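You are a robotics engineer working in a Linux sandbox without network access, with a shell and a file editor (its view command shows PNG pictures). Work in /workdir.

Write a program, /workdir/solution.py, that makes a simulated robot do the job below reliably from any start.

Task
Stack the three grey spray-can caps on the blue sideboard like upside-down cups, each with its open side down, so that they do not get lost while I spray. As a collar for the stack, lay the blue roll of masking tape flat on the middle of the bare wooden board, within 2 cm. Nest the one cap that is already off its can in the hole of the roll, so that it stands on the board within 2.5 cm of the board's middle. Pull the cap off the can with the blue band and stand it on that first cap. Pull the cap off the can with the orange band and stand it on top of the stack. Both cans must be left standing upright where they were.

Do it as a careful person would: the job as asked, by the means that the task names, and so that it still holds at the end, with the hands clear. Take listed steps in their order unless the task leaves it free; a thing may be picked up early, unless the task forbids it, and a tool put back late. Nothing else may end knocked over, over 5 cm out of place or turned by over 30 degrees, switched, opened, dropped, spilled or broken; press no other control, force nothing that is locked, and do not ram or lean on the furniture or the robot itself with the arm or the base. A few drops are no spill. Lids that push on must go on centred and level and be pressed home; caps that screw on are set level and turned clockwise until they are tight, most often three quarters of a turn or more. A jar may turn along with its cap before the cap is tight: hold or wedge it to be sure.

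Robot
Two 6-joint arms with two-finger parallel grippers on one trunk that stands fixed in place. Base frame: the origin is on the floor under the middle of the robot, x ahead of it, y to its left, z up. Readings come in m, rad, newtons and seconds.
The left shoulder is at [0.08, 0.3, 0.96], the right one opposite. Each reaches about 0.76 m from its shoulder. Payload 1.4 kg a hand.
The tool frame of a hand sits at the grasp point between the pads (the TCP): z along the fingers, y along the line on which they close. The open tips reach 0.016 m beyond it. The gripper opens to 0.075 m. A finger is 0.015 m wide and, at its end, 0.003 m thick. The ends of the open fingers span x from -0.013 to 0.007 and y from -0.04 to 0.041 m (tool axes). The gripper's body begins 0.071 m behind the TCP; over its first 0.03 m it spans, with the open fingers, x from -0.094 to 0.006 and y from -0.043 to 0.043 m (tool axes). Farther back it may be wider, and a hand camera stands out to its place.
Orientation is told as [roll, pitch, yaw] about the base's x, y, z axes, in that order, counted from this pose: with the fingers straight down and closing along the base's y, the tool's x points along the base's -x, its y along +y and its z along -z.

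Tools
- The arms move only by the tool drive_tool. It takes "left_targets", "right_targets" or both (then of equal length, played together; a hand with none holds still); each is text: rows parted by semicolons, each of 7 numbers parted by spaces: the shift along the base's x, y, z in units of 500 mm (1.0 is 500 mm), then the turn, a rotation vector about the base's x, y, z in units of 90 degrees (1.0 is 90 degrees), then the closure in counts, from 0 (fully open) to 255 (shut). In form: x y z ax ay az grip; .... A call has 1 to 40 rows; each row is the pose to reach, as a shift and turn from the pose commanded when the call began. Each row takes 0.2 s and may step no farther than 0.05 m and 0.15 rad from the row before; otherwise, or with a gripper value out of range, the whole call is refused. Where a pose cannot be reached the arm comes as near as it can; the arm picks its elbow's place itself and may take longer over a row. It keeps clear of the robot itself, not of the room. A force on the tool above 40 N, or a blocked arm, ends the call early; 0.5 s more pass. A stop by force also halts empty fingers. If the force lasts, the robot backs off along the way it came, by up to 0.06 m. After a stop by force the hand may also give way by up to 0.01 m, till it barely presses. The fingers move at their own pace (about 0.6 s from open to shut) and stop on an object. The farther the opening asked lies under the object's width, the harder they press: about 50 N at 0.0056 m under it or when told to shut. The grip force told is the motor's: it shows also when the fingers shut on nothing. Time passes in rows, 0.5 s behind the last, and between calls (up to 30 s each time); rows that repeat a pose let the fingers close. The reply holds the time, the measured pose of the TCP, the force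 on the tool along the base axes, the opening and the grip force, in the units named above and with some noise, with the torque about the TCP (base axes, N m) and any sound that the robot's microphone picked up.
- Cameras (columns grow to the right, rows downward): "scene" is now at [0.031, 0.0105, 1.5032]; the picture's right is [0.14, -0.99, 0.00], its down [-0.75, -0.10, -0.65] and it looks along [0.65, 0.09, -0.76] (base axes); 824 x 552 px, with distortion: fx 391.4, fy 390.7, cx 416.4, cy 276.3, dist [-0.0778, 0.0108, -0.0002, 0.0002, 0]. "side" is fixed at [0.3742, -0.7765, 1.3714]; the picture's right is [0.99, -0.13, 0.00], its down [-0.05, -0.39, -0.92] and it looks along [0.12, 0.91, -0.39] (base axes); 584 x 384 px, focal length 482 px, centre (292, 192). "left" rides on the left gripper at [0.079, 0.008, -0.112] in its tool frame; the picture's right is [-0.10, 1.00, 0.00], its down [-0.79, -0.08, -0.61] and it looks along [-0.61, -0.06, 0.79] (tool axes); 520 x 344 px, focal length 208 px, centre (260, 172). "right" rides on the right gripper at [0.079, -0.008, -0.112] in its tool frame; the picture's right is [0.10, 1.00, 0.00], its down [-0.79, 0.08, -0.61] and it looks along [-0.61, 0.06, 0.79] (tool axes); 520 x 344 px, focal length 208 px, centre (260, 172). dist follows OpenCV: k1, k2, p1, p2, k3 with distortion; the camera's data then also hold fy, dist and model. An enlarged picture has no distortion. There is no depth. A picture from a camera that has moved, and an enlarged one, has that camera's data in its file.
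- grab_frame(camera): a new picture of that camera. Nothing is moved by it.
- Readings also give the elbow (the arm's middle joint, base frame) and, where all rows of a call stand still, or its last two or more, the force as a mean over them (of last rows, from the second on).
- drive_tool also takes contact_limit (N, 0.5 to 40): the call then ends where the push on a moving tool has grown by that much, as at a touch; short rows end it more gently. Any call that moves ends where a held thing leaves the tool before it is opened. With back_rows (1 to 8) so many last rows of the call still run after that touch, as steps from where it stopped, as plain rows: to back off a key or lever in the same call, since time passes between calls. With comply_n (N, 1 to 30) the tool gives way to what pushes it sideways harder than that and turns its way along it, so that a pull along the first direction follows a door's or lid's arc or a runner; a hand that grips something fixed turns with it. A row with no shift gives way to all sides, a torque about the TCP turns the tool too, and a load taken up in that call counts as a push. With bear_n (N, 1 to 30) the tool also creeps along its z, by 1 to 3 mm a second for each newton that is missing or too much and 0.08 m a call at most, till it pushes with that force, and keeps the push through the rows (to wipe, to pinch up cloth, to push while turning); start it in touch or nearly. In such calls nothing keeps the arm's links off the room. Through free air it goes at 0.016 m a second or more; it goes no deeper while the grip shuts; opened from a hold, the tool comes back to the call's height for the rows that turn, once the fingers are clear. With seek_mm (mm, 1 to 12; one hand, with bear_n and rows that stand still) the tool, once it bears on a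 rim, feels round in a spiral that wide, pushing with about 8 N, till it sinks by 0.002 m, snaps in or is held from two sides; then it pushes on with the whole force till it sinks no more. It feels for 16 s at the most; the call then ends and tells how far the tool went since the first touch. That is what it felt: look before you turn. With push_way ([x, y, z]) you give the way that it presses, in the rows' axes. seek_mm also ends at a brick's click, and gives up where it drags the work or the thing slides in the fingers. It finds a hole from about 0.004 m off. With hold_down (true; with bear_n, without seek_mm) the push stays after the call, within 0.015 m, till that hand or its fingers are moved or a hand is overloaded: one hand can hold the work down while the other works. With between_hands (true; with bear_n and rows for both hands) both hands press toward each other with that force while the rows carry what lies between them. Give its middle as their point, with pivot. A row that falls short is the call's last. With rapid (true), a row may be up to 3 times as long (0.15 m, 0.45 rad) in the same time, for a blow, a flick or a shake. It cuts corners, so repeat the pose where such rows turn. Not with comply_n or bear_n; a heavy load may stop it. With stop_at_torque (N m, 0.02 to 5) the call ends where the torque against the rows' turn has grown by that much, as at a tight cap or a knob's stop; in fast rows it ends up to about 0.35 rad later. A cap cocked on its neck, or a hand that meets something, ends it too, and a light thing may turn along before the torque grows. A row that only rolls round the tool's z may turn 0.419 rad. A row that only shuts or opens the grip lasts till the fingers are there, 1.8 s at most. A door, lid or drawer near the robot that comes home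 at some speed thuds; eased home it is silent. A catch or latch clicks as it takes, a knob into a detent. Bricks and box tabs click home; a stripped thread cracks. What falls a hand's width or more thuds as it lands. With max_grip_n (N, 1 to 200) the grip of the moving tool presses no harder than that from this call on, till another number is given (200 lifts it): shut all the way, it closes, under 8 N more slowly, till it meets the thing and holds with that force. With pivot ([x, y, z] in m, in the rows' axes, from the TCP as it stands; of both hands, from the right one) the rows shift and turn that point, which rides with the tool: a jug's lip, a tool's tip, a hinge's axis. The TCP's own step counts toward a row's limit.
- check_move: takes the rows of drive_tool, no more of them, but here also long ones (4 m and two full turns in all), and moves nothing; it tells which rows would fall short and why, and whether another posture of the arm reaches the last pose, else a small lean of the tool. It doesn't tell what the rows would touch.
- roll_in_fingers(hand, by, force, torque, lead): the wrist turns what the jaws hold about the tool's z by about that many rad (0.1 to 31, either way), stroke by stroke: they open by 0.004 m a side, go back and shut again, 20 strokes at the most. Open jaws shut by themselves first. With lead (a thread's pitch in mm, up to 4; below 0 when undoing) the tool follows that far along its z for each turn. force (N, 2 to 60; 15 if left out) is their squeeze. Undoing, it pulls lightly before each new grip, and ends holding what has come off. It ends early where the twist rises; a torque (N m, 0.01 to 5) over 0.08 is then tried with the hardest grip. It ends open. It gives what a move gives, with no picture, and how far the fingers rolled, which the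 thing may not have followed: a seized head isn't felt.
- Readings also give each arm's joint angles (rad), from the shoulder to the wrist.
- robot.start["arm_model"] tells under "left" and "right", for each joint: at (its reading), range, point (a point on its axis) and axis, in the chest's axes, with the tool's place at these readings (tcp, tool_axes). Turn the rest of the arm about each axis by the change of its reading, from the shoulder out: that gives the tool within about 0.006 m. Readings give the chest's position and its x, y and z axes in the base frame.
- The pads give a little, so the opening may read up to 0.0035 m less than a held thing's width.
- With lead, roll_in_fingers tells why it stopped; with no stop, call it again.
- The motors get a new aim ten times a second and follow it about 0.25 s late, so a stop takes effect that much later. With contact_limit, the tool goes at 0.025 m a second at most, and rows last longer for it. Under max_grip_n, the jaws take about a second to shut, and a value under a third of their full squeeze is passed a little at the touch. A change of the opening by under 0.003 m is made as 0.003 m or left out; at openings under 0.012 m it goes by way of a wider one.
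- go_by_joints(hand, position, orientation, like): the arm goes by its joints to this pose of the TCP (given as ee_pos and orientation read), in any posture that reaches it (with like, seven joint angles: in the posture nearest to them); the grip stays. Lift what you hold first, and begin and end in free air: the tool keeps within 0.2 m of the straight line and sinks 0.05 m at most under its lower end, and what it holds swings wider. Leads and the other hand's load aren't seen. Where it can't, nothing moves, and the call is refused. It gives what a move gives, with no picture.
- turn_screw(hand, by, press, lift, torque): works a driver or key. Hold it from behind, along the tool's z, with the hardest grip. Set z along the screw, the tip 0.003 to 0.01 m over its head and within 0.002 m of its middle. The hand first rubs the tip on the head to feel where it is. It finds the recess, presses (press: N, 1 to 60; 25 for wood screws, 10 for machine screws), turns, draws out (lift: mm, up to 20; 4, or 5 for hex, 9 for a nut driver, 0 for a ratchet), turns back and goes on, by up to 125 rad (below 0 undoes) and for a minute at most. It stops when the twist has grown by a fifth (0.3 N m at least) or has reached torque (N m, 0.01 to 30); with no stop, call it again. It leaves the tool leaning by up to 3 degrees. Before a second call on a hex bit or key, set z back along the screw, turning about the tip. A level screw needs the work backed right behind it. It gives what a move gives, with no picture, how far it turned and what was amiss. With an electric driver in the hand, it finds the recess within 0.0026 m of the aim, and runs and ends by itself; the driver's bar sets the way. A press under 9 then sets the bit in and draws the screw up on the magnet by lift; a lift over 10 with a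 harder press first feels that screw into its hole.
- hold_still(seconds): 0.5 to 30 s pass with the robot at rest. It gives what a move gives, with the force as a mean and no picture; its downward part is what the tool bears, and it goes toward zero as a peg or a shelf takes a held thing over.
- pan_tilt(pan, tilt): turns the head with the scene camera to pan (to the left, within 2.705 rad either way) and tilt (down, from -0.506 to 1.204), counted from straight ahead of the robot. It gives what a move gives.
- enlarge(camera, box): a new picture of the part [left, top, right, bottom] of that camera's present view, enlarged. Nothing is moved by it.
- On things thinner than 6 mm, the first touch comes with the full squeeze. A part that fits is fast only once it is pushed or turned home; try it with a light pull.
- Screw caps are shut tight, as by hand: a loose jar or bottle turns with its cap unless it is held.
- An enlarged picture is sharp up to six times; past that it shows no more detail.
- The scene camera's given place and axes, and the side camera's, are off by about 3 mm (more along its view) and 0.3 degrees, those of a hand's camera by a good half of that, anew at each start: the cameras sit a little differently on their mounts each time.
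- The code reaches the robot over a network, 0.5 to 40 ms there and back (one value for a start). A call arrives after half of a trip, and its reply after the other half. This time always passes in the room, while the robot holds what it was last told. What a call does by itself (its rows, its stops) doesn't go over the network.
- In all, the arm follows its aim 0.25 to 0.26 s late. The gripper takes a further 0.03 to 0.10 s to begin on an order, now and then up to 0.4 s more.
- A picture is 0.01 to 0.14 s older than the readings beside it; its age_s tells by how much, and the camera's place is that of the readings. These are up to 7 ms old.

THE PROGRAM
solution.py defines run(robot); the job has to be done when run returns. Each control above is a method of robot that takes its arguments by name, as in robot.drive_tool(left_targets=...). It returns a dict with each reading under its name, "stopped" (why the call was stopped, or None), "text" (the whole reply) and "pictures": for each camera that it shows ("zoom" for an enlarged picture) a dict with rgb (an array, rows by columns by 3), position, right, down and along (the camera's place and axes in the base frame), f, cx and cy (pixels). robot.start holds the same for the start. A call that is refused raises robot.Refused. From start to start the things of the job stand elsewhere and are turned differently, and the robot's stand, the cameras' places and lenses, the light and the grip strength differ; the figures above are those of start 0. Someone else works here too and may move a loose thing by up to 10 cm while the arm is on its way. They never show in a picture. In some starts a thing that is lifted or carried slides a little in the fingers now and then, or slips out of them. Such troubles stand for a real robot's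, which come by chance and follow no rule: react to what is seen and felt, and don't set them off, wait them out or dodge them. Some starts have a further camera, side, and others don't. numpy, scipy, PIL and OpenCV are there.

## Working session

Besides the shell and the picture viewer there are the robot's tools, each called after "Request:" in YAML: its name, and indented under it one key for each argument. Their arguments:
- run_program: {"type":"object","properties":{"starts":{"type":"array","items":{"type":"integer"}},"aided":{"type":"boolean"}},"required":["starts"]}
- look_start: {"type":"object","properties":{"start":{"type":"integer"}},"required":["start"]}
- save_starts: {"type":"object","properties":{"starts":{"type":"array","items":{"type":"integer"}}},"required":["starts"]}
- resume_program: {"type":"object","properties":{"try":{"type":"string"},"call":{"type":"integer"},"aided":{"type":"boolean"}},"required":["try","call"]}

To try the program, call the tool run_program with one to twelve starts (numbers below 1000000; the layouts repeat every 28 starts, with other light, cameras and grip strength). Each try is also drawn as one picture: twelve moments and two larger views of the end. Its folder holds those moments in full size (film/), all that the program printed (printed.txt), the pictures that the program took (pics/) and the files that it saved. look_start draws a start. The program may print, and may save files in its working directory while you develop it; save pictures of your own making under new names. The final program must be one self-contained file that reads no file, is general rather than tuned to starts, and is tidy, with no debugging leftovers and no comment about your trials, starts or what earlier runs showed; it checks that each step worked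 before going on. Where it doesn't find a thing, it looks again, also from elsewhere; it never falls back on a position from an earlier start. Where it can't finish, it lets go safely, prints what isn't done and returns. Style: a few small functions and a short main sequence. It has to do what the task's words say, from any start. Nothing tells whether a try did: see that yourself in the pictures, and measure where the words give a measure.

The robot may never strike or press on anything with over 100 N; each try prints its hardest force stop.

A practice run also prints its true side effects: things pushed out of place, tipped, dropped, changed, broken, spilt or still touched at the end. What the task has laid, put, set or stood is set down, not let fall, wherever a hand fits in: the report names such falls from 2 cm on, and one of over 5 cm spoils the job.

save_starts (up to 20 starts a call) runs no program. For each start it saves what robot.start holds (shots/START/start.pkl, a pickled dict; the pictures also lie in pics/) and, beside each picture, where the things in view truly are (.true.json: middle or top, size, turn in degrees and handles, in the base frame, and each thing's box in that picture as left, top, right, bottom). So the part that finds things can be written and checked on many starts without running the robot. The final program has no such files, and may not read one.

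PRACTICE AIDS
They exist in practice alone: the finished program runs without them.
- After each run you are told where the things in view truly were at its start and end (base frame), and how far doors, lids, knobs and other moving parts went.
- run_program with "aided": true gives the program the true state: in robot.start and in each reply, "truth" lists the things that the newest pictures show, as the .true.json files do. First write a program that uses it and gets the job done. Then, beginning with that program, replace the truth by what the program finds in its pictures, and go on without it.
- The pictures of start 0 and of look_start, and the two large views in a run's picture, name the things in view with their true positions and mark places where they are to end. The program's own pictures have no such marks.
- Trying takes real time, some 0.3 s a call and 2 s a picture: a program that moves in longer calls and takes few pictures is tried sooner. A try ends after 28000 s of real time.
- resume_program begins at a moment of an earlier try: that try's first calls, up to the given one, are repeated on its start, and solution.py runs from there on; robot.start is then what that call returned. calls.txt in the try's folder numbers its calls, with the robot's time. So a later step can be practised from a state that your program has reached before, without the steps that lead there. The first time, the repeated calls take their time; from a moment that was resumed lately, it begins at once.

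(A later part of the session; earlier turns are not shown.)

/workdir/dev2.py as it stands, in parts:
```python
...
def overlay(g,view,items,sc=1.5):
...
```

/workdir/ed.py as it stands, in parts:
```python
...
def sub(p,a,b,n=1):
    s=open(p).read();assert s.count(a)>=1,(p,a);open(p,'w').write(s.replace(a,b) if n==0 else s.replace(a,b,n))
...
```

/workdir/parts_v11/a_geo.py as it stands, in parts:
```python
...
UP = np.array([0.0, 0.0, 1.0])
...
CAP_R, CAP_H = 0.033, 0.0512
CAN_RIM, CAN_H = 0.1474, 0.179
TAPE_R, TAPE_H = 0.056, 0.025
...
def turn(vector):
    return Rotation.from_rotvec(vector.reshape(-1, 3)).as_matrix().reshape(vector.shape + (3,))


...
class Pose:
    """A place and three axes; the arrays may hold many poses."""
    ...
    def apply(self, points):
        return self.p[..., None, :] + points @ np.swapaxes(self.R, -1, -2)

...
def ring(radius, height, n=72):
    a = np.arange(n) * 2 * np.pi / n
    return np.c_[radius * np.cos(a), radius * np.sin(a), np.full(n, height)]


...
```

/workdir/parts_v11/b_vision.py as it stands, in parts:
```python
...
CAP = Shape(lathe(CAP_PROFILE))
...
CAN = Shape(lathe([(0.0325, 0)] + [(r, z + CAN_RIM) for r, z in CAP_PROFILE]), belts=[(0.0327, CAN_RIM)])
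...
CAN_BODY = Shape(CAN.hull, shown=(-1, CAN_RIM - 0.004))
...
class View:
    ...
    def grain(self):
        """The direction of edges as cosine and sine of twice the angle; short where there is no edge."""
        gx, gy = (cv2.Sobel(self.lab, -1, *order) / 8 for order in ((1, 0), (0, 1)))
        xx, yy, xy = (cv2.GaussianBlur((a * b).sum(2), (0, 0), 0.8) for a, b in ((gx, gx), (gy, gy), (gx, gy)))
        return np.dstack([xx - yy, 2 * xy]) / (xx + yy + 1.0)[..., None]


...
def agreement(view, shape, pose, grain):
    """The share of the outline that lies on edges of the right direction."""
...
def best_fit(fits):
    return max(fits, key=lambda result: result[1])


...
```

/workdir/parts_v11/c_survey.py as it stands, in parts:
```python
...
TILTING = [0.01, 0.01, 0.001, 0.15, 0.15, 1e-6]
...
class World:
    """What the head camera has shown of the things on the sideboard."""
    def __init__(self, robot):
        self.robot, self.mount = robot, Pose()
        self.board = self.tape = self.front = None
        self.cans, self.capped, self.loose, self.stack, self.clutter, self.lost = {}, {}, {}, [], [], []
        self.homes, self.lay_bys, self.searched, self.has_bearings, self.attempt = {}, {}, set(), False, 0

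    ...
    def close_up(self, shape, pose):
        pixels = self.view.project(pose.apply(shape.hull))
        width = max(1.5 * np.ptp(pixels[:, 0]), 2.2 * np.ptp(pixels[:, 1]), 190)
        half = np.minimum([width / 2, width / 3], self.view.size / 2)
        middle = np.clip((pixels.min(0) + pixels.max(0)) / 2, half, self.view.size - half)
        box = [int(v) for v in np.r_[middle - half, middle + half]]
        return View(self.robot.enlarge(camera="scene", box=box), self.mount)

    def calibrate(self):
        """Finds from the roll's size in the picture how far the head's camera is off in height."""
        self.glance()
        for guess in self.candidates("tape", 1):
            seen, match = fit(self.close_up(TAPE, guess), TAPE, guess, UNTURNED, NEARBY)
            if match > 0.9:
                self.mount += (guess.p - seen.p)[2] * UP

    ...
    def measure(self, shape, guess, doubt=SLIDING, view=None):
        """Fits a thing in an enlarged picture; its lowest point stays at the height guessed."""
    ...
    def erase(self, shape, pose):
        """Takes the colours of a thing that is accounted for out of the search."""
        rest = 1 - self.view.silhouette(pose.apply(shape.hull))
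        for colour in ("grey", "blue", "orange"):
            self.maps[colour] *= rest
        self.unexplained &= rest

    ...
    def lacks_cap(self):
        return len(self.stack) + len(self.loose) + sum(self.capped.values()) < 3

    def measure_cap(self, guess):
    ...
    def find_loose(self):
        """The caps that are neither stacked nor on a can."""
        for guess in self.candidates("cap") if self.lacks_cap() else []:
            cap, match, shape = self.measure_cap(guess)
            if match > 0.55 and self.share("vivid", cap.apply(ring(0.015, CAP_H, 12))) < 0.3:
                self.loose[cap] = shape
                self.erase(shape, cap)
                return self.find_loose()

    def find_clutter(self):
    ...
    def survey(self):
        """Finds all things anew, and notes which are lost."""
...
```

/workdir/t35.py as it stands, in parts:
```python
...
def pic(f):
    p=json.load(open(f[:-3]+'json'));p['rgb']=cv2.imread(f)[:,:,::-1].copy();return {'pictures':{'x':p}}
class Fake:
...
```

View /tmp/m.png

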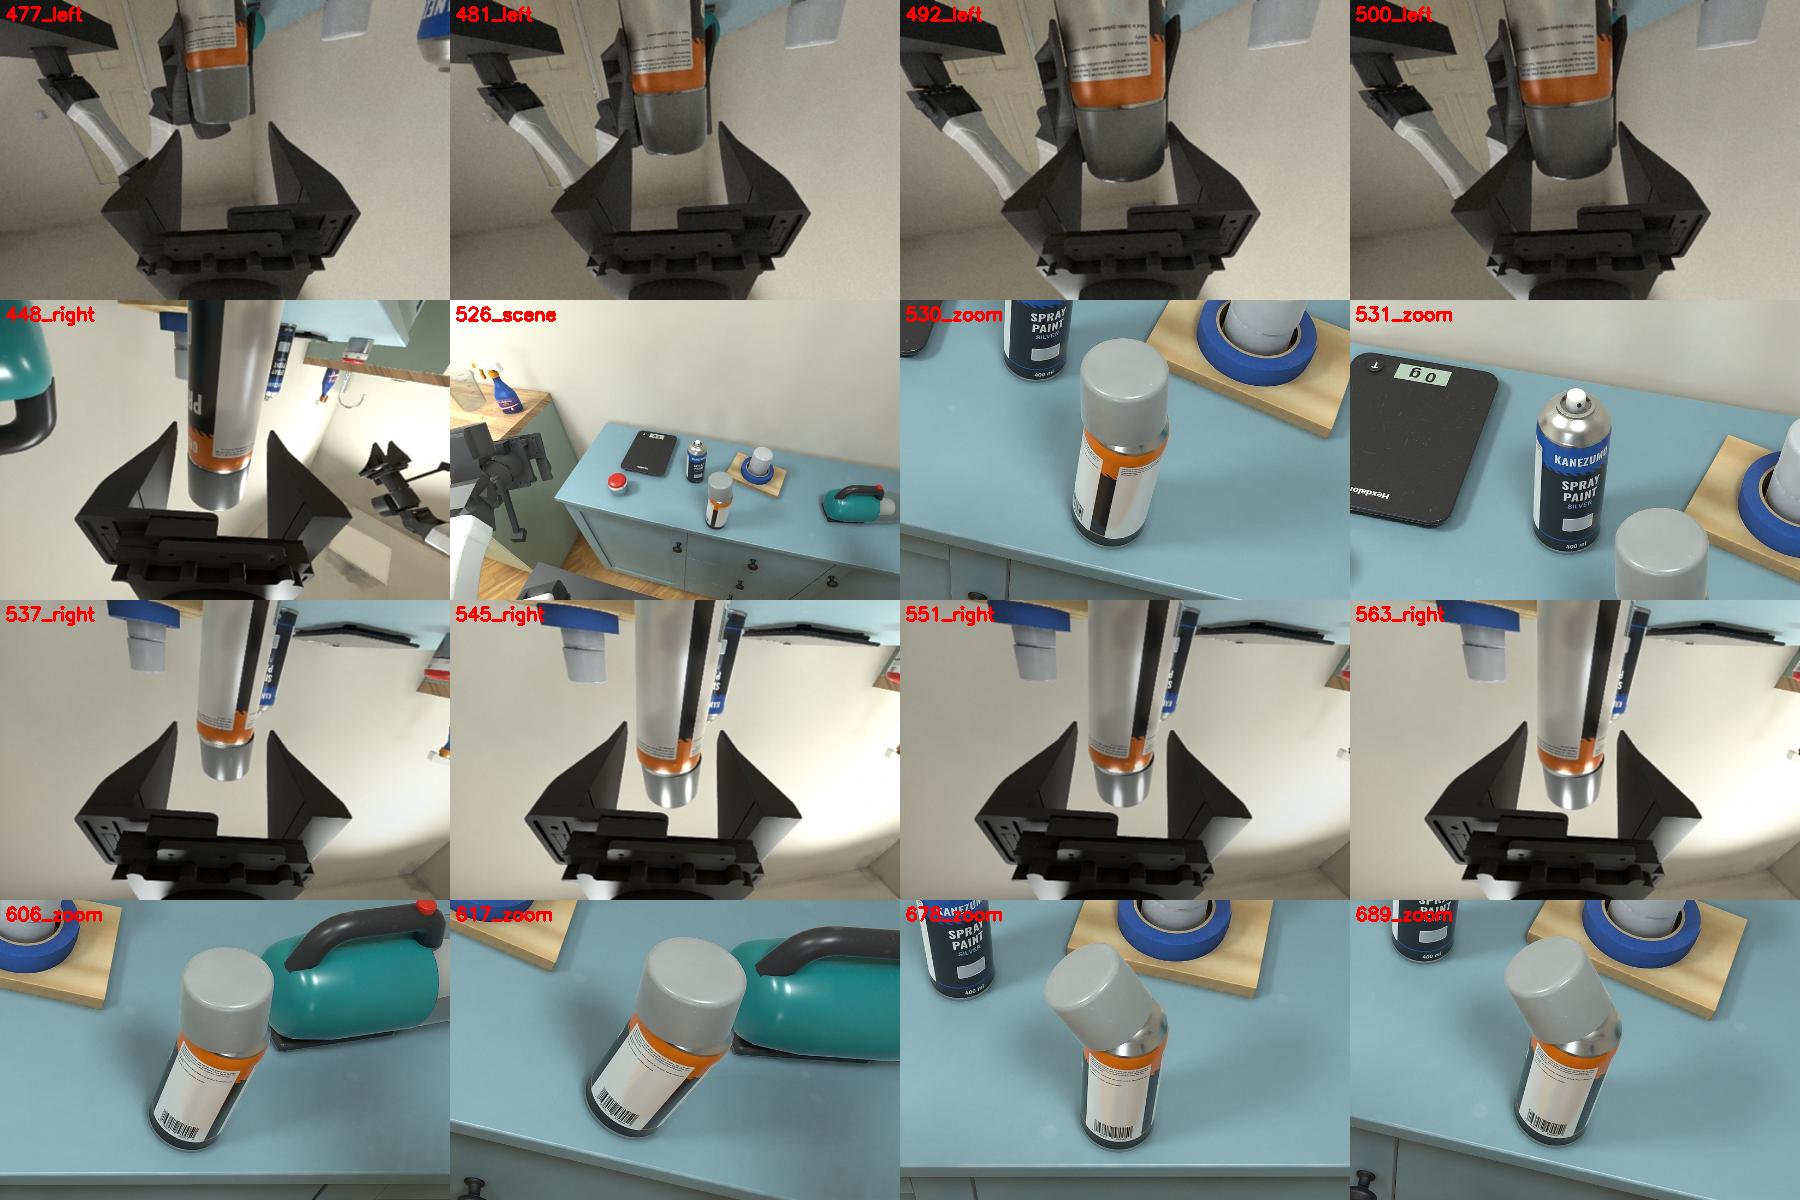

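```bash
cd /workdir && sed -n 700,775p runs/066_start6/log.txt | cut -c1-190; cat runs/066_start6/printed.txt | head -30; cat stub_slip.py; cat stub_mess.py
```

```text
#427 595s > shut_on left
#427 595s   route l [0.511 0.075 0.998] [-95.  72.] n 31 cost 0.0 0.6 0.6 cpu 1.6
#429 603s   fit CAN_TOP hand [ 0.5104 -0.0082  0.7981] d [  5.4 -10.5  -1.9] tilt 0.0 q 0.87
#429 603s   corr l [  1.  -6. -10.] [ 0. -0. -0.]
#435 609s   settle l [0.508 0.04  0.986] yt [-95.  72.] calls 6 miss [-0.5 -0.6  0.7] lead [-1. -0.  5.] slack 30
#436 609s   fit CAN_TOP hand [ 0.5043 -0.0007  0.801 ] d [-0.6 -2.9  1. ] tilt 0.0 q 0.87
#439 611s   settle l [0.508 0.04  0.986] yt [-95.  72.] calls 3 miss [ 0.5 -0.4  0.8] lead [ 1. -1. -4.] slack 31
#440 611s   fit CAN_TOP hand [0.505  0.0024 0.7996] d [ 0.1  0.1 -0.4] tilt 0.0 q 0.86
#443 614s   settle l [0.505 0.005 0.983] yt [-95.  72.] calls 3 miss [ 0.3 -0.7 -0.5] lead [-0. -2.  3.] slack 35
#444 614s   fit CAN_TOP hand [0.5056 0.002  0.8018] d [ 0.7 -0.2  1.8] tilt 0.0 q 0.84
#445 616s     T ('spray ', [0.513, -0.007, 0.891], 2)
#445 616s   grip l (0.0, 200) -> 0.065 58.3
#445 616s > pull_apart right left
#446 616s     d r [0.5047 0.0007 0.9198] yt [80.  82.5] lead [ 2.  0. -7.] [-0.2 -0.8  0.2] F [-1.9, -1.1, 3.9] 0.0642
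#446 616s     d l [0.5038 0.0047 0.9809] yt [-95.2  71.7] lead [ 1. -2. 10.] [-0.1 -0.5 -0.2] F [-2.4, -0.5, -2.3] 0.065
#447 617s     T ('spray ', [0.513, -0.005, 0.891], 3) ('lid', [0.512, -0.009, 0.974], 3)
#447 617s     d r [0.5052 0.0015 0.9197] yt [80.3 83.1] lead [  1.  -0. -11.] [-0.8 -0.4 -0.1] F [-3.9, -1.8, 2.9] 0.0642
#447 617s     d l [0.5041 0.0055 0.9815] yt [-94.9  70.9] lead [ 0. -3. 16.] [-0.9 -0.2 -0.4] F [-7.3, 0.1, -6.1] 0.065
#448 618s     T ('lid', [0.513, -0.009, 0.974], 3)
#448 618s     d r [0.5056 0.0014 0.9195] yt [80.4 83.2] lead [  1.  -1. -16.] [-1.4 -0.3 -0.4] F [-4.0, -1.8, 3.5] 0.0642
#448 618s     d l [0.5052 0.0062 0.9819] yt [-94.8  70.2] lead [-1. -4. 23.] [-2.3 -0.2 -0.6] F [-9.7, 1.3, -7.1] 0.065
#449 619s     T ('spray ', [0.514, -0.005, 0.891], 3)
#449 619s     d r [0.5061 0.0018 0.9194] yt [80.4 83. ] lead [ -0.  -2. -20.] [-1.6 -0.2 -0.5] F [-2.7, -0.4, 3.6] 0.0642
#449 619s     d l [0.5063 0.0073 0.983 ] yt [-94.5  70.3] lead [-3. -6. 29.] [-3.3 -0.1 -1. ] F [5.6, 0.4, -4.6] 0.065
#450 619s     d r [0.5062 0.0021 0.919 ] yt [80.4 83. ] lead [ -1.  -2. -24.] [-2.1 -0.1 -0.7] F [2.9, -0.3, 5.3] 0.0642
#450 619s     d l [0.5058 0.0066 0.9831] yt [-94.6  70.2] lead [-4. -6. 36.] [-4.3 -0.1 -1.3] F [-6.1, 2.6, -8.3] 0.065
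#451 620s     T ('spray ', [0.514, -0.006, 0.891], 3) ('lid', [0.514, -0.01, 0.974], 3)
#451 620s     d r [0.5067 0.0012 0.9186] yt [80.3 82.9] lead [ -2.  -2. -28.] [-2.4 -0.  -0.8] F [1.2, -1.0, 6.8] 0.0642
#451 620s     d l [0.507  0.0064 0.983 ] yt [-94.2  70.4] lead [-6. -7. 43.] [-5.2 -0.1 -2. ] F [-14.4, 2.3, -10.6] 0.065
#452 621s     T ('spray ', [0.515, -0.006, 0.891], 3) ('lid', [0.514, -0.011, 0.974], 3)
#452 621s     d r [0.5069 0.0009 0.9183] yt [80.1 83.1] lead [ -4.  -2. -33.] [-2.9 -0.  -0.8] F [1.7, -1.3, 9.4] 0.0642
#452 621s     d l [0.5074 0.0052 0.9835] yt [-94.3  70.6] lead [-8. -7. 49.] [-6.  -0.2 -2.4] F [-6.6, 2.2, -10.8] 0.065
#453 623s     T ('spray ', [0.516, -0.007, 0.891], 3) ('lid', [0.516, -0.012, 0.974], 3)
#453 623s     d r [0.5079 0.     0.9187] yt [79.7 83.2] lead [ -5.  -1. -33.] [-3.1 -0.  -0.4] F [1.9, 0.9, 6.9] 0.0642
#453 623s     d l [0.5086 0.0043 0.9836] yt [-93.8  70.7] lead [-9. -6. 49.] [-5.9 -0.4 -2.9] F [-5.6, 1.0, -9.5] 0.065
#454 626s     T ('spray ', [0.51, -0.002, 0.89], 2) ('lid', [0.514, 0.02, 0.973], 32, 14.0)
#454 626s STOP stopped in row 7 (left hand): the held thing left the tool; the commanded pose is now the measured one
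#454 626s SOUND heard: pop
#454 626s     d r [0.5017 0.0062 0.9193] yt [81.9 83.8] lead [0. 0. 0.] [0. 0. 0.] F [-0.3, -0.3, 1.3] 0.0643
#454 626s     d l [ 0.498  -0.0032  1.0515] yt [-97.5  79.3] lead [0. 0. 0.] [0. 0. 0.] F [-0.5, 0.3, -0.3] 0.0
#455 627s     T ('spray ', [0.511, -0.003, 0.89], 1) ('lid', [0.516, 0.02, 0.973], 33, 13.0)
#455 627s     d r [0.5046 0.0036 0.9188] yt [81.  83.1] lead [ 2. -3. -2.] [-0.6  1.  -0.8] F [-0.4, 0.2, -0.3] 0.0643
#455 627s     d l [0.5026 0.0059 1.0546] yt [-95.1  72.3] lead [ 2. -1. -3.] [0.5 0.  0.1] F [-10.2, 1.2, -4.4] 0.0
#455 627s Setback: the left hand has lost what it held.
#455 627s > let_go left
#456 628s   grip l (0.075,) -> 0.0748 0.0
#457 631s > stand_can right
#463 635s     T ('spray ', [0.512, -0.003, 0.89], 1) ('lid', [0.517, 0.02, 0.973], 33, 13.0)
#463 635s   down r calls 6 miss [0.5 0.2 8. ] lead [ 1. -3. -4.] F [-1.9, -0.6, 1.0]
#463 635s > let_go right
#464 636s     T ('spray ', [0.513, -0.004, 0.889], 0) ('lid', [0.52, 0.018, 0.971], 32, 12.0)
#464 636s   grip r (0.075,) -> 0.075 0.1
#465 639s > park left
#465 639s   route l [0.3  0.42 1.08] [27. 60.] n 31 cost 15.1 15.1 0.0 cpu 1.3
#466 647s > park right
#466 647s   route r [ 0.3  -0.42  1.08] [-27.  60.] n 28 cost 0.4 0.4 0.0 cpu 1.7
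#470 656s   fit BOARD scene [0.6957 0.0324 0.7955] d [ 3.6  1.1 -4.5] tilt 0.0 q 0.98
#471 656s   fit TAPE scene [0.6885 0.0316 0.8166] d [-1.5  1.6 -1.4] tilt 0.0 q 0.79
#472 656s   fit CAP_TOP scene [0.6819 0.0301 0.8177] d [-5.2 -1.4 -0.3] tilt 0.0 q 0.40
#472 656s   fit CAP_TOP scene [0.6866 0.0295 0.8683] d [-0.5 -2.1 -0.9] tilt 0.0 q 0.98
#472 656s   fit CAP_TOP scene [0.6862 0.029  0.9204] d [-0.9 -2.6 -0. ] tilt 0.0 q 0.00
#473 656s   fit CAN_BODY scene [ 0.5259 -0.0022  0.7995] d [10.9 -2.2 -0.5] tilt 0.0 q 0.80
#473 656s   fit CAP scene [0.5172 0.0135 0.9479] d [-8.3 15.7  0.5] tilt 0.0 q 0.28
#474 656s   fit CAN_BODY scene [0.4496 0.1743 0.7984] d [ 4.6  4.3 -1.6] tilt 0.0 q 0.90
#474 656s   fit CAP scene [0.445  0.1724 0.9471] d [-3.5 -1.6 -0.3] tilt 0.0 q 0.28
#475 656s   fit CAP scene [ 0.6088 -0.5503  0.8   ] d [18.8 -0.3  0. ] tilt 0.0 q 0.23
#475 656s   fit TIP3 scene [ 0.5998 -0.5558  0.8   ] d [ 9.8 -5.8  0. ] tilt 0.0 q 0.24
#475 656s   fit TIP3 scene [ 0.5981 -0.5437  0.8   ] d [ 8.1  6.3 -0. ] tilt 0.0 q 0.19
#475 656s   fit TIP3 scene [ 0.6    -0.5505  0.8   ] d [10.  -0.5  0. ] tilt 0.0 q 0.14
#475 656s   fit TIP3 scene [ 0.6028 -0.5524  0.8   ] d [12.8 -2.4 -0. ] tilt 0.0 q 0.14
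#475 656s   fit TIP3 scene [ 0.597  -0.554   0.8001] d [ 7.  -4.   0.1] tilt 0.0 q 0.09
#475 656s   fit TIP3 scene [ 0.5962 -0.5617  0.8   ] d [  6.2 -11.7   0. ] tilt 0.0 q 0.14
#475 656s   fit TIP3 scene [ 0.6093 -0.5647  0.8   ] d [ 19.3 -14.7   0. ] tilt 0.0 q 0.22
#475 656s   fit TIP3 scene [ 0.59   -0.5624  0.8002] d [  0.  -12.4   0.2] tilt 0.0 q 0.20
#475 656s   fit TIP3 scene [ 0.6027 -0.5568  0.8002] d [12.7 -6.8  0.2] tilt 0.0 q 0.18
#475 656s   fit TIP3 scene [ 0.6025 -0.5449  0.8001] d [12.5  5.1  0.1] tilt 0.0 q 0.19
#114 Now hidden [0.538 0.204 0.8  ]
#126 Setback: a cap was not found.
#454 STOP stopped in row 7 (left hand): the held thing left the tool; the commanded pose is now the measured one
#455 Setback: the left hand has lost what it held.
#528 Setback: a cap was not found.
#542 Setback: nothing is hidden behind the cans.
#556 Setback: nothing is hidden behind the cans.
#570 Setback: nothing is hidden behind the cans.
#584 Setback: nothing is hidden behind the cans.
#598 Setback: nothing is hidden behind the cans.
#612 Setback: nothing is hidden behind the cans.
#626 Setback: nothing is hidden behind the cans.
#640 Setback: nothing is hidden behind the cans.
#640 The job is not done: a cap was not found, and the stack has 2 of its three caps.
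"""dev only: the whole job, with caps let fall on purpose"""
import sys; sys.path.insert(0,'/workdir')
import harness, numpy as np, time, os
def run(robot):
    g,robot=harness.build(robot);g['LOG'][0]=0
    say=g['say'];rng=np.random.default_rng(int(time.time()*1000)%2**31+os.getpid());left=[3]
    def drop(arm,why):
        left[0]-=1;say('Thrown',why,arm.name,arm.pose.p.round(3))
        w=arm.width;arm.grip(0.075);arm.grip(w,arm.way.force)
    pull0=g['pull_apart']
    def pull_apart(holder,puller):
        pull0(holder,puller)
        if left[0]>0 and rng.random()<0.6:
            puller.shift(np.r_[rng.normal(size=2)*0.012,0.02]);drop(puller,'at the can')
    g['pull_apart']=pull_apart
    f0=g['Arm'].follow
    def follow(self,poses,step=0.03):
        if self.held is g['CAP'] and self.way is not g['TIPPED_GRIP'] and left[0]>0 and len(poses)>4 and rng.random()<0.3:
            f0(self,poses[:rng.integers(2,len(poses))],step);drop(self,'on the way')
            raise g['Trouble']('the held thing left the tool')
        f0(self,poses,step)
    g['Arm'].follow=follow
    t0=g['tip_over']
    def tip_over(arms,world,cap):
        say('Tip',g['CAPS'].index(world.loose[cap]),cap.p.round(3),round(float(np.degrees(np.arctan2(cap.R[1,0],cap.R[0,0])))));t0(arms,world,cap)
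    g['tip_over']=tip_over
    g['run'](robot)
"""dev only: the job up to the second cap, after the test itself has hidden or tumbled a cap"""
import sys; sys.path.insert(0,'/workdir')
import harness, numpy as np, time, os
def run(robot):
    g,robot=harness.build(robot);g['LOG'][0]=0
    say=g['say'];Trouble=g['Trouble'];Pose=g['Pose'];UP=g['UP'];R=g['RR'];Site=g['Site'];G=g['LOOSE_GRIP'];CAPS=g['CAPS']
    rng=np.random.default_rng(int(time.time()*1000)%2**31+os.getpid());todo=['hide']
    def truth(): return [t for t in harness.things(R) if t[0]=='lid' and t[1][2]<0.9]
    far=[np.array(t['centre']) for t in (lambda t:t['things'] if isinstance(t,dict) else t)(robot.start['truth']) if t['name'] in('kitchen scale','hand vacuum')]
    def hide(arms,world):
        cap=next(iter(world.loose));posts=world.posts(without=[cap]);plans=[]
        for can in world.cans.values():
          for d in (0.085,0.1,0.12):
            spot=can.p+d*g['unit'](g['flat'](can.p-[0.03,0,0]))
            if g['gap_to_posts'](spot[None]+0.01*UP,0.034,posts)<0.005 or spot[0]>0.62 or any(np.linalg.norm((spot-c)[:2])<0.15 for c in far): continue
            plans+=[(*g['agree_on'](Site(a,G,cap.p,posts),Site(a,G,spot,posts)),a,spot) for a in arms]
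        if not plans or g['cheapest'](plans)[0]>4: return False
        c,(pick,put),arm,spot=g['cheapest'](plans)
        g['take'](arm,g['CAP'],cap,G,pick);g['travel'](arm,g['aim'](arm,spot+0.035*UP,put));arm.touch_down(g['aim'](arm,spot,put));world.loose[Pose(spot)]=g['CAP'];g['let_go'](arm)
        say('Now hidden',spot.round(3));return True
    def toss(arm):
        world=arm.world;posts=world.posts()
        for _ in range(400):
            p=np.array([rng.uniform(.46,.56),rng.uniform(-.2,.2),0.8])
            if g['gap_to_posts'](p[None]+0.02*UP,0.04,posts)<0.02: continue
            tilt=np.radians(rng.uniform(-30,0));yaw=g['heading'](arm,p)+rng.uniform(-2,2)
            tool=Pose(p+UP*0.062,g['tool_axes'](yaw,tilt))
            if max(g['pose_cost'](arm,tool+h*UP,posts) for h in(0,0.09))<0.6: break
        else: return say('No toss')
        g['travel'](arm,tool,0.025);arm.held=arm.way=None;arm.grip(0.075);robot.hold_still(seconds=1.5);arm.shift(0.1*UP)
        say('Tossed',tool.p.round(3),np.degrees([yaw,tilt]).round());world.loose[Pose(p)]=CAPS[3]
        raise Trouble('tossed')
    s0=g['stack_loose_cap']
    def stack_loose_cap(arms,world):
        if todo and todo.pop() and hide(arms,world): return
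        s0(arms,world)
    g['stack_loose_cap']=stack_loose_cap
    c0=g['stack_cap'];left=[2]
    def stack_cap(arm,put):
        if left[0]>0 and len(arm.world.stack)==2-left[0]:
            left[0]-=1;toss(arm)
        c0(arm,put)
    g['stack_cap']=stack_cap
    t0=g['tip_over']
    def tip_over(arms,world,cap):
        say('Tip',CAPS.index(world.loose[cap]),cap.p.round(3),round(float(np.degrees(np.arctan2(cap.R[1,0],cap.R[0,0])))));t0(arms,world,cap)
    g['tip_over']=tip_over
    g['run'](robot)
```

```bash
cd /workdir && cat ed.py; cat build.sh; cat t49.py; cat dev2.py | head -60; nproc
```

```text
A,B,C,D,E,F=['/workdir/parts/'+n+'.py' for n in 'a_geo b_vision c_survey d_arm e_plan f_job'.split()];H='/workdir/harness.py'
def sub(p,a,b,n=1):
    s=open(p).read();assert s.count(a)>=1,(p,a);open(p,'w').write(s.replace(a,b) if n==0 else s.replace(a,b,n))
def between(p,a,b,new):
    s=open(p).read();i=s.index(a);j=s.index(b,i) if b else len(s);open(p,'w').write(s[:i]+new+s[j:])
#!/bin/bash
cd /workdir
python3 - <<'PY'
import glob
head='"""Stacks three spray-can caps in a roll of tape on the wooden board, with two soft arms guided by their cameras."""\n'
open('solution.py','w').write(head+'\n'.join(open(f).read().rstrip('\n')+'\n' for f in sorted(glob.glob('parts/*.py'))))
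PY
python3 -c "import solution" && wc -l solution.py && awk 'length>120' solution.py | wc -l
from t35 import *
d=sys.argv[1]
z=sorted(glob.glob(d+'/pics/*.png'),key=lambda f:int(f.split('/')[-1].split('_')[0]));r=Fake();w=World(r)
names={id(v):k for k,v in g.items() if isinstance(v,g['Shape'])}
fit0=g['fit'];cnt=[0]
import os;os.makedirs('/tmp/f',exist_ok=True)
def fit(view,shape,guess,doubt,*a):
    pose,q=fit0(view,shape,guess,doubt,*a);cnt[0]+=1
    nm=names.get(id(shape),'?')
    if nm!='LYING' or q>0.6:
        print('  ',cnt[0],nm,pose.p.round(4),'d',((pose.p-guess.p)*1e3).round(1),'yaw %.0f %.0f q %.2f'%(*[np.degrees(np.arctan2(p.R[1,0],p.R[0,0])) for p in(guess,pose)],q))
        cv2.imwrite('/tmp/f/%03d.jpg'%cnt[0],overlay(g,view,[(shape,guess,(0,0,255)),(shape,pose,(0,255,0))],1.0))
    return pose,q
g['fit']=fit
for i,f in enumerate(z):
    if 'scene' not in f or '/000_' in f: continue
    if sys.argv[2:] and f.split('/')[-1][:3] not in sys.argv[2:]: continue
    r.scene=pic(f);r.zooms=[]
    for h in z[i+1:]:
        if 'zoom' not in h:break
        r.zooms.append(pic(h))
    print(f);w.survey();print(w.lost,w.lacks_cap())
import pickle,sys,time
import numpy as np
np.set_printoptions(precision=4,suppress=True,linewidth=200)
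def load(*names):
    g={}
    for n in names: exec(compile(open(f'/workdir/parts/{n}.py').read(),n,'exec'),g)
    return g
def overlay(g,view,items,sc=1.5):
    import cv2
    im=cv2.resize(view.rgb[:,:,::-1].copy(),None,fx=sc,fy=sc,interpolation=cv2.INTER_CUBIC)
    for shape,pose,col in items:
        pts,n=g['outline'](view,shape,pose,5)
        if not len(pts): continue
        for u in view.project(pose.apply(pts)): cv2.circle(im,(int((u[0]*sc-.5)*16),int((u[1]*sc-.5)*16)),14,col,-1,cv2.LINE_AA,4)
    return im
2
```

```bash
cd /workdir && diff -r parts parts_v11 && echo parts=v11; cat t35.py | head -50
python3 - <<'EOF'
from ed import *
sub(C,'''        self.cans, self.capped, self.loose, self.stack, self.clutter, self.lost = {}, {}, {}, [], [], []
''','''        self.cans, self.capped, self.perched, self.loose = {}, {}, {}, {}
        self.stack, self.clutter, self.lost = [], [], []
''')
sub(C,'''        return len(self.stack) + len(self.loose) + sum(self.capped.values()) < 3
''','''        return len(self.stack) + len(self.loose) + len(self.perched) + sum(self.capped.values()) < 3

    def find_perched(self):
        """A cap that has left the fingers over its can may hang on the dome, on which it leans as on a ball."""
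        self.perched = {}
        for name, can in self.cans.items():
            if self.lacks_cap() and not self.capped[name]:
                view, leans = self.close_up(CAN, can), np.vstack([ring(0.2, 0, 5), ring(0.5, 0, 10)])
                guesses = [Pose(can.p + DOME * UP, turn(lean)) * Pose(0.0165 * UP) for lean in leans]
                cap, match = best_fit(self.measure(CAP, guess, TILTING, view) for guess in guesses)
                if match > 0.7:
                    self.perched[name] = cap
                    self.erase(CAP, cap)
''')
sub(C,'''        self.find_loose()
        if not self.lost and''','''        self.find_perched()
        self.find_loose()
        if not self.lost and''')
sub(A,'CAN_RIM, CAN_H = 0.1474, 0.179','DOME, CAN_RIM, CAN_H = 0.137, 0.1474, 0.179')
EOF
```

```text
parts=v11
import json,cv2,numpy as np,sys,glob,pickle
from dev2 import *
from multiprocessing import Pool
cv2.setNumThreads(1)
g=load('a_geo','b_vision','c_survey','d_arm','e_plan','f_job');globals().update(g)
def pic(f):
    p=json.load(open(f[:-3]+'json'));p['rgb']=cv2.imread(f)[:,:,::-1].copy();return {'pictures':{'x':p}}
class Fake:
    def pan_tilt(s,**k):pass
    def grab_frame(s,**k):return s.scene
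    def enlarge(s,camera,box):
        v=View(s.scene);c=(np.array(box[:2])+box[2:])/2
        def off(z):
            z=z['pictures']['x'];ax=np.array([z['right'],z['down'],z['along']]);h,w=z['rgb'].shape[:2]
            return norm(v.project(z['position']+np.array([(w/2-z['cx'])/z['f'],(h/2-z['cy'])/z['f'],1])@ax)-c)
        return min(s.zooms,key=off)
def job(d):
    z=sorted(glob.glob(d+'/pics/*.png'),key=lambda f:int(f.split('/')[-1].split('_')[0]));r=Fake();w=World(r);out=[]
    for i,f in enumerate(z):
        if 'scene' not in f or '/000_' in f: continue
        r.scene=pic(f);r.zooms=[]
        for h in z[i+1:]:
            if 'zoom' not in h:break
            r.zooms.append(pic(h))
        try:w.survey()
        except Trouble:continue
        if w.lost: continue
        for kind,c in [('loose',c) for c in w.loose]+[('top%d'%len(w.stack),c) for c in w.stack[-1:]]:
            v=w.close_up(CAP,c)
            px=v.project(c.apply(CAP.hull));a,b=px.min(0).astype(int)-8,px.max(0).astype(int)+8
            L=lambda pts:v.read(v.lab,v.project(c.apply(pts)))[:,0]
            out.append(dict(run=d[5:],pic=f.split('/')[-1][:3],kind=kind,crop=v.rgb[max(a[1],0):b[1],max(a[0],0):b[0]].copy(),
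                top=L(np.vstack([ring(r_,CAP_H,24) for r_ in(0.008,0.016,0.023)])),side=L(front(CAP_R,[0.03,0.035,0.04])),
                line=L(np.array([[x,0,CAP_H] for x in np.linspace(-.03,.03,21)]))))
    return out
if __name__=='__main__':
    with Pool(2,maxtasksperchild=1) as p: R=sum(p.map(job,sorted(sum([glob.glob('runs/%s_*'%r) for r in sys.argv[1:]],[])),1),[])
    pickle.dump(R,open('/tmp/capfeat.pkl','wb'));print(len(R))
```

```bash
cd /workdir && cat > t55.py <<'EOF'
"""offline: perched-cap detection on saved surveys"""
from t35 import *
import os,time
d=sys.argv[1];lo=int(sys.argv[2])
z=sorted(glob.glob(d+'/pics/*.png'),key=lambda f:int(f.split('/')[-1].split('_')[0]));r=Fake();w=World(r)
tiles=[];first=True
for i,f in enumerate(z):
    if 'scene' not in f or '/000_' in f: continue
    n=int(f.split('/')[-1].split('_')[0])
    r.scene=pic(f);r.zooms=[]
    for h in z[i+1:]:
        if 'zoom' not in h:break
        r.zooms.append(pic(h))
    if first: w.calibrate();first=False;continue
    if n<lo and w.board: continue
    t=time.process_time();w.survey()
    print(n,w.lost,w.lacks_cap(),w.capped,{k:c.p[:2] for k,c in w.cans.items()},'%.1fs'%(time.process_time()-t))
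    for k,c in w.perched.items():
        v=w.close_up(CAN,w.cans[k]);q=agreement(v,CAP,c,v.grain())
        print('    perched',k,'mid',(c.apply(CAP.middle[None])[0]).round(3),'tilt %.0f dir %.0f q %.2f'%(np.degrees(np.arccos(c.R[2,2])),np.degrees(np.arctan2(c.R[1,2],c.R[0,2])),q))
        tiles.append(cv2.resize(overlay(g,v,[(CAP,c,(0,255,0)),(CAN_BODY,w.cans[k],(0,0,255))],1.0),(450,300)))
while len(tiles)%4: tiles.append(tiles[0]*0)
if tiles: cv2.imwrite('/tmp/m.png',np.vstack([np.hstack(tiles[i:i+4]) for i in range(0,len(tiles),4)]))
EOF
time python3 t55.py runs/072_start813 500
```

```text
9 [] False {'orange': np.True_, 'blue': np.True_} {'orange': array([ 0.4313, -0.2406]), 'blue': array([0.592, 0.089])} 3.6s
526 [] False {'orange': np.False_, 'blue': np.False_} {'orange': array([ 0.4329, -0.0027]), 'blue': array([0.591 , 0.0953])} 8.9s
    perched orange mid [0.443 0.005 0.966] tilt 8 dir 56 q 0.32
602 [] False {'orange': np.False_, 'blue': np.False_} {'orange': array([ 0.4422, -0.2558]), 'blue': array([0.5899, 0.0962])} 5.9s
    perched orange mid [ 0.434 -0.237  0.978] tilt 11 dir 76 q 0.94
613 [] False {'orange': np.False_, 'blue': np.False_} {'orange': array([ 0.4357, -0.2522]), 'blue': array([0.5912, 0.0954])} 6.3s
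    perched orange mid [ 0.435 -0.238  0.978] tilt 11 dir 74 q 0.95
674 [] False {'orange': np.False_, 'blue': np.False_} {'orange': array([ 0.4262, -0.0529]), 'blue': array([0.5899, 0.0962])} 6.6s
    perched orange mid [ 0.429 -0.029  0.975] tilt 34 dir 74 q 0.81
685 [] False {'orange': np.False_, 'blue': np.False_} {'orange': array([ 0.4273, -0.0539]), 'blue': array([0.5911, 0.0953])} 6.0s
    perched orange mid [ 0.43  -0.029  0.975] tilt 34 dir 74 q 0.82
699 [] False {'orange': np.False_, 'blue': np.False_} {'orange': array([ 0.4332, -0.0525]), 'blue': array([0.589 , 0.0972])} 6.6s
    perched orange mid [ 0.428 -0.028  0.975] tilt 34 dir 73 q 0.78
713 [] False {'orange': np.False_, 'blue': np.False_} {'orange': array([ 0.4262, -0.0529]), 'blue': array([0.5898, 0.0962])} 5.8s
    perched orange mid [ 0.429 -0.029  0.975] tilt 34 dir 74 q 0.81
727 [] False {'orange': np.False_, 'blue': np.False_} {'orange': array([ 0.4272, -0.0539]), 'blue': array([0.591 , 0.0952])} 5.5s
    perched orange mid [ 0.43  -0.029  0.975] tilt 34 dir 74 q 0.79
782 [] False {'orange': np.False_, 'blue': np.False_} {'orange': array([ 0.436 , -0.2415]), 'blue': array([0.5899, 0.0962])} 6.5s
    perched orange mid [ 0.447 -0.221  0.974] tilt 30 dir 49 q 0.92
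793 [] False {'orange': np.False_, 'blue': np.False_} {'orange': array([ 0.4372, -0.2427]), 'blue': array([0.5911, 0.0953])} 6.4s
    perched orange mid [ 0.449 -0.222  0.974] tilt 29 dir 50 q 0.96
807 [] False {'orange': np.False_, 'blue': np.False_} {'orange': array([ 0.4431, -0.2446]), 'blue': array([0.589 , 0.0972])} 6.4s
    perched orange mid [ 0.446 -0.22   0.974] tilt 30 dir 49 q 0.91
821 [] False {'orange': np.False_, 'blue': np.False_} {'orange': array([ 0.436 , -0.2414]), 'blue': array([0.5898, 0.0962])} 5.4s
    perched orange mid [ 0.447 -0.221  0.974] tilt 30 dir 49 q 0.93
835 [] False {'orange': np.False_, 'blue': np.False_} {'orange': array([ 0.4371, -0.2427]), 'blue': array([0.5911, 0.0953])} 5.3s
    perched orange mid [ 0.449 -0.222  0.974] tilt 29 dir 50 q 0.95
849 [] False {'orange': np.False_, 'blue': np.False_} {'orange': array([ 0.4432, -0.2446]), 'blue': array([0.589 , 0.0972])} 5.3s
    perched orange mid [ 0.446 -0.22   0.974] tilt 30 dir 49 q 0.91
863 [] False {'orange': np.False_, 'blue': np.False_} {'orange': array([ 0.4438, -0.2461]), 'blue': array([0.5898, 0.0962])} 5.4s
    perched orange mid [ 0.447 -0.221  0.974] tilt 30 dir 49 q 0.94
877 [] False {'orange': np.False_, 'blue': np.False_} {'orange': array([ 0.4372, -0.2427]), 'blue': array([0.5911, 0.0953])} 4.6s
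    perched orange mid [ 0.449 -0.222  0.974] tilt 29 dir 50 q 0.97
891 [] False {'orange': np.False_, 'blue': np.False_} {'orange': array([ 0.4432, -0.2446]), 'blue': array([0.5891, 0.0973])} 4.2s
    perched orange mid [ 0.446 -0.22   0.974] tilt 30 dir 49 q 0.86
real	1m54.378s
user	1m51.197s
sys	0m3.034s
```

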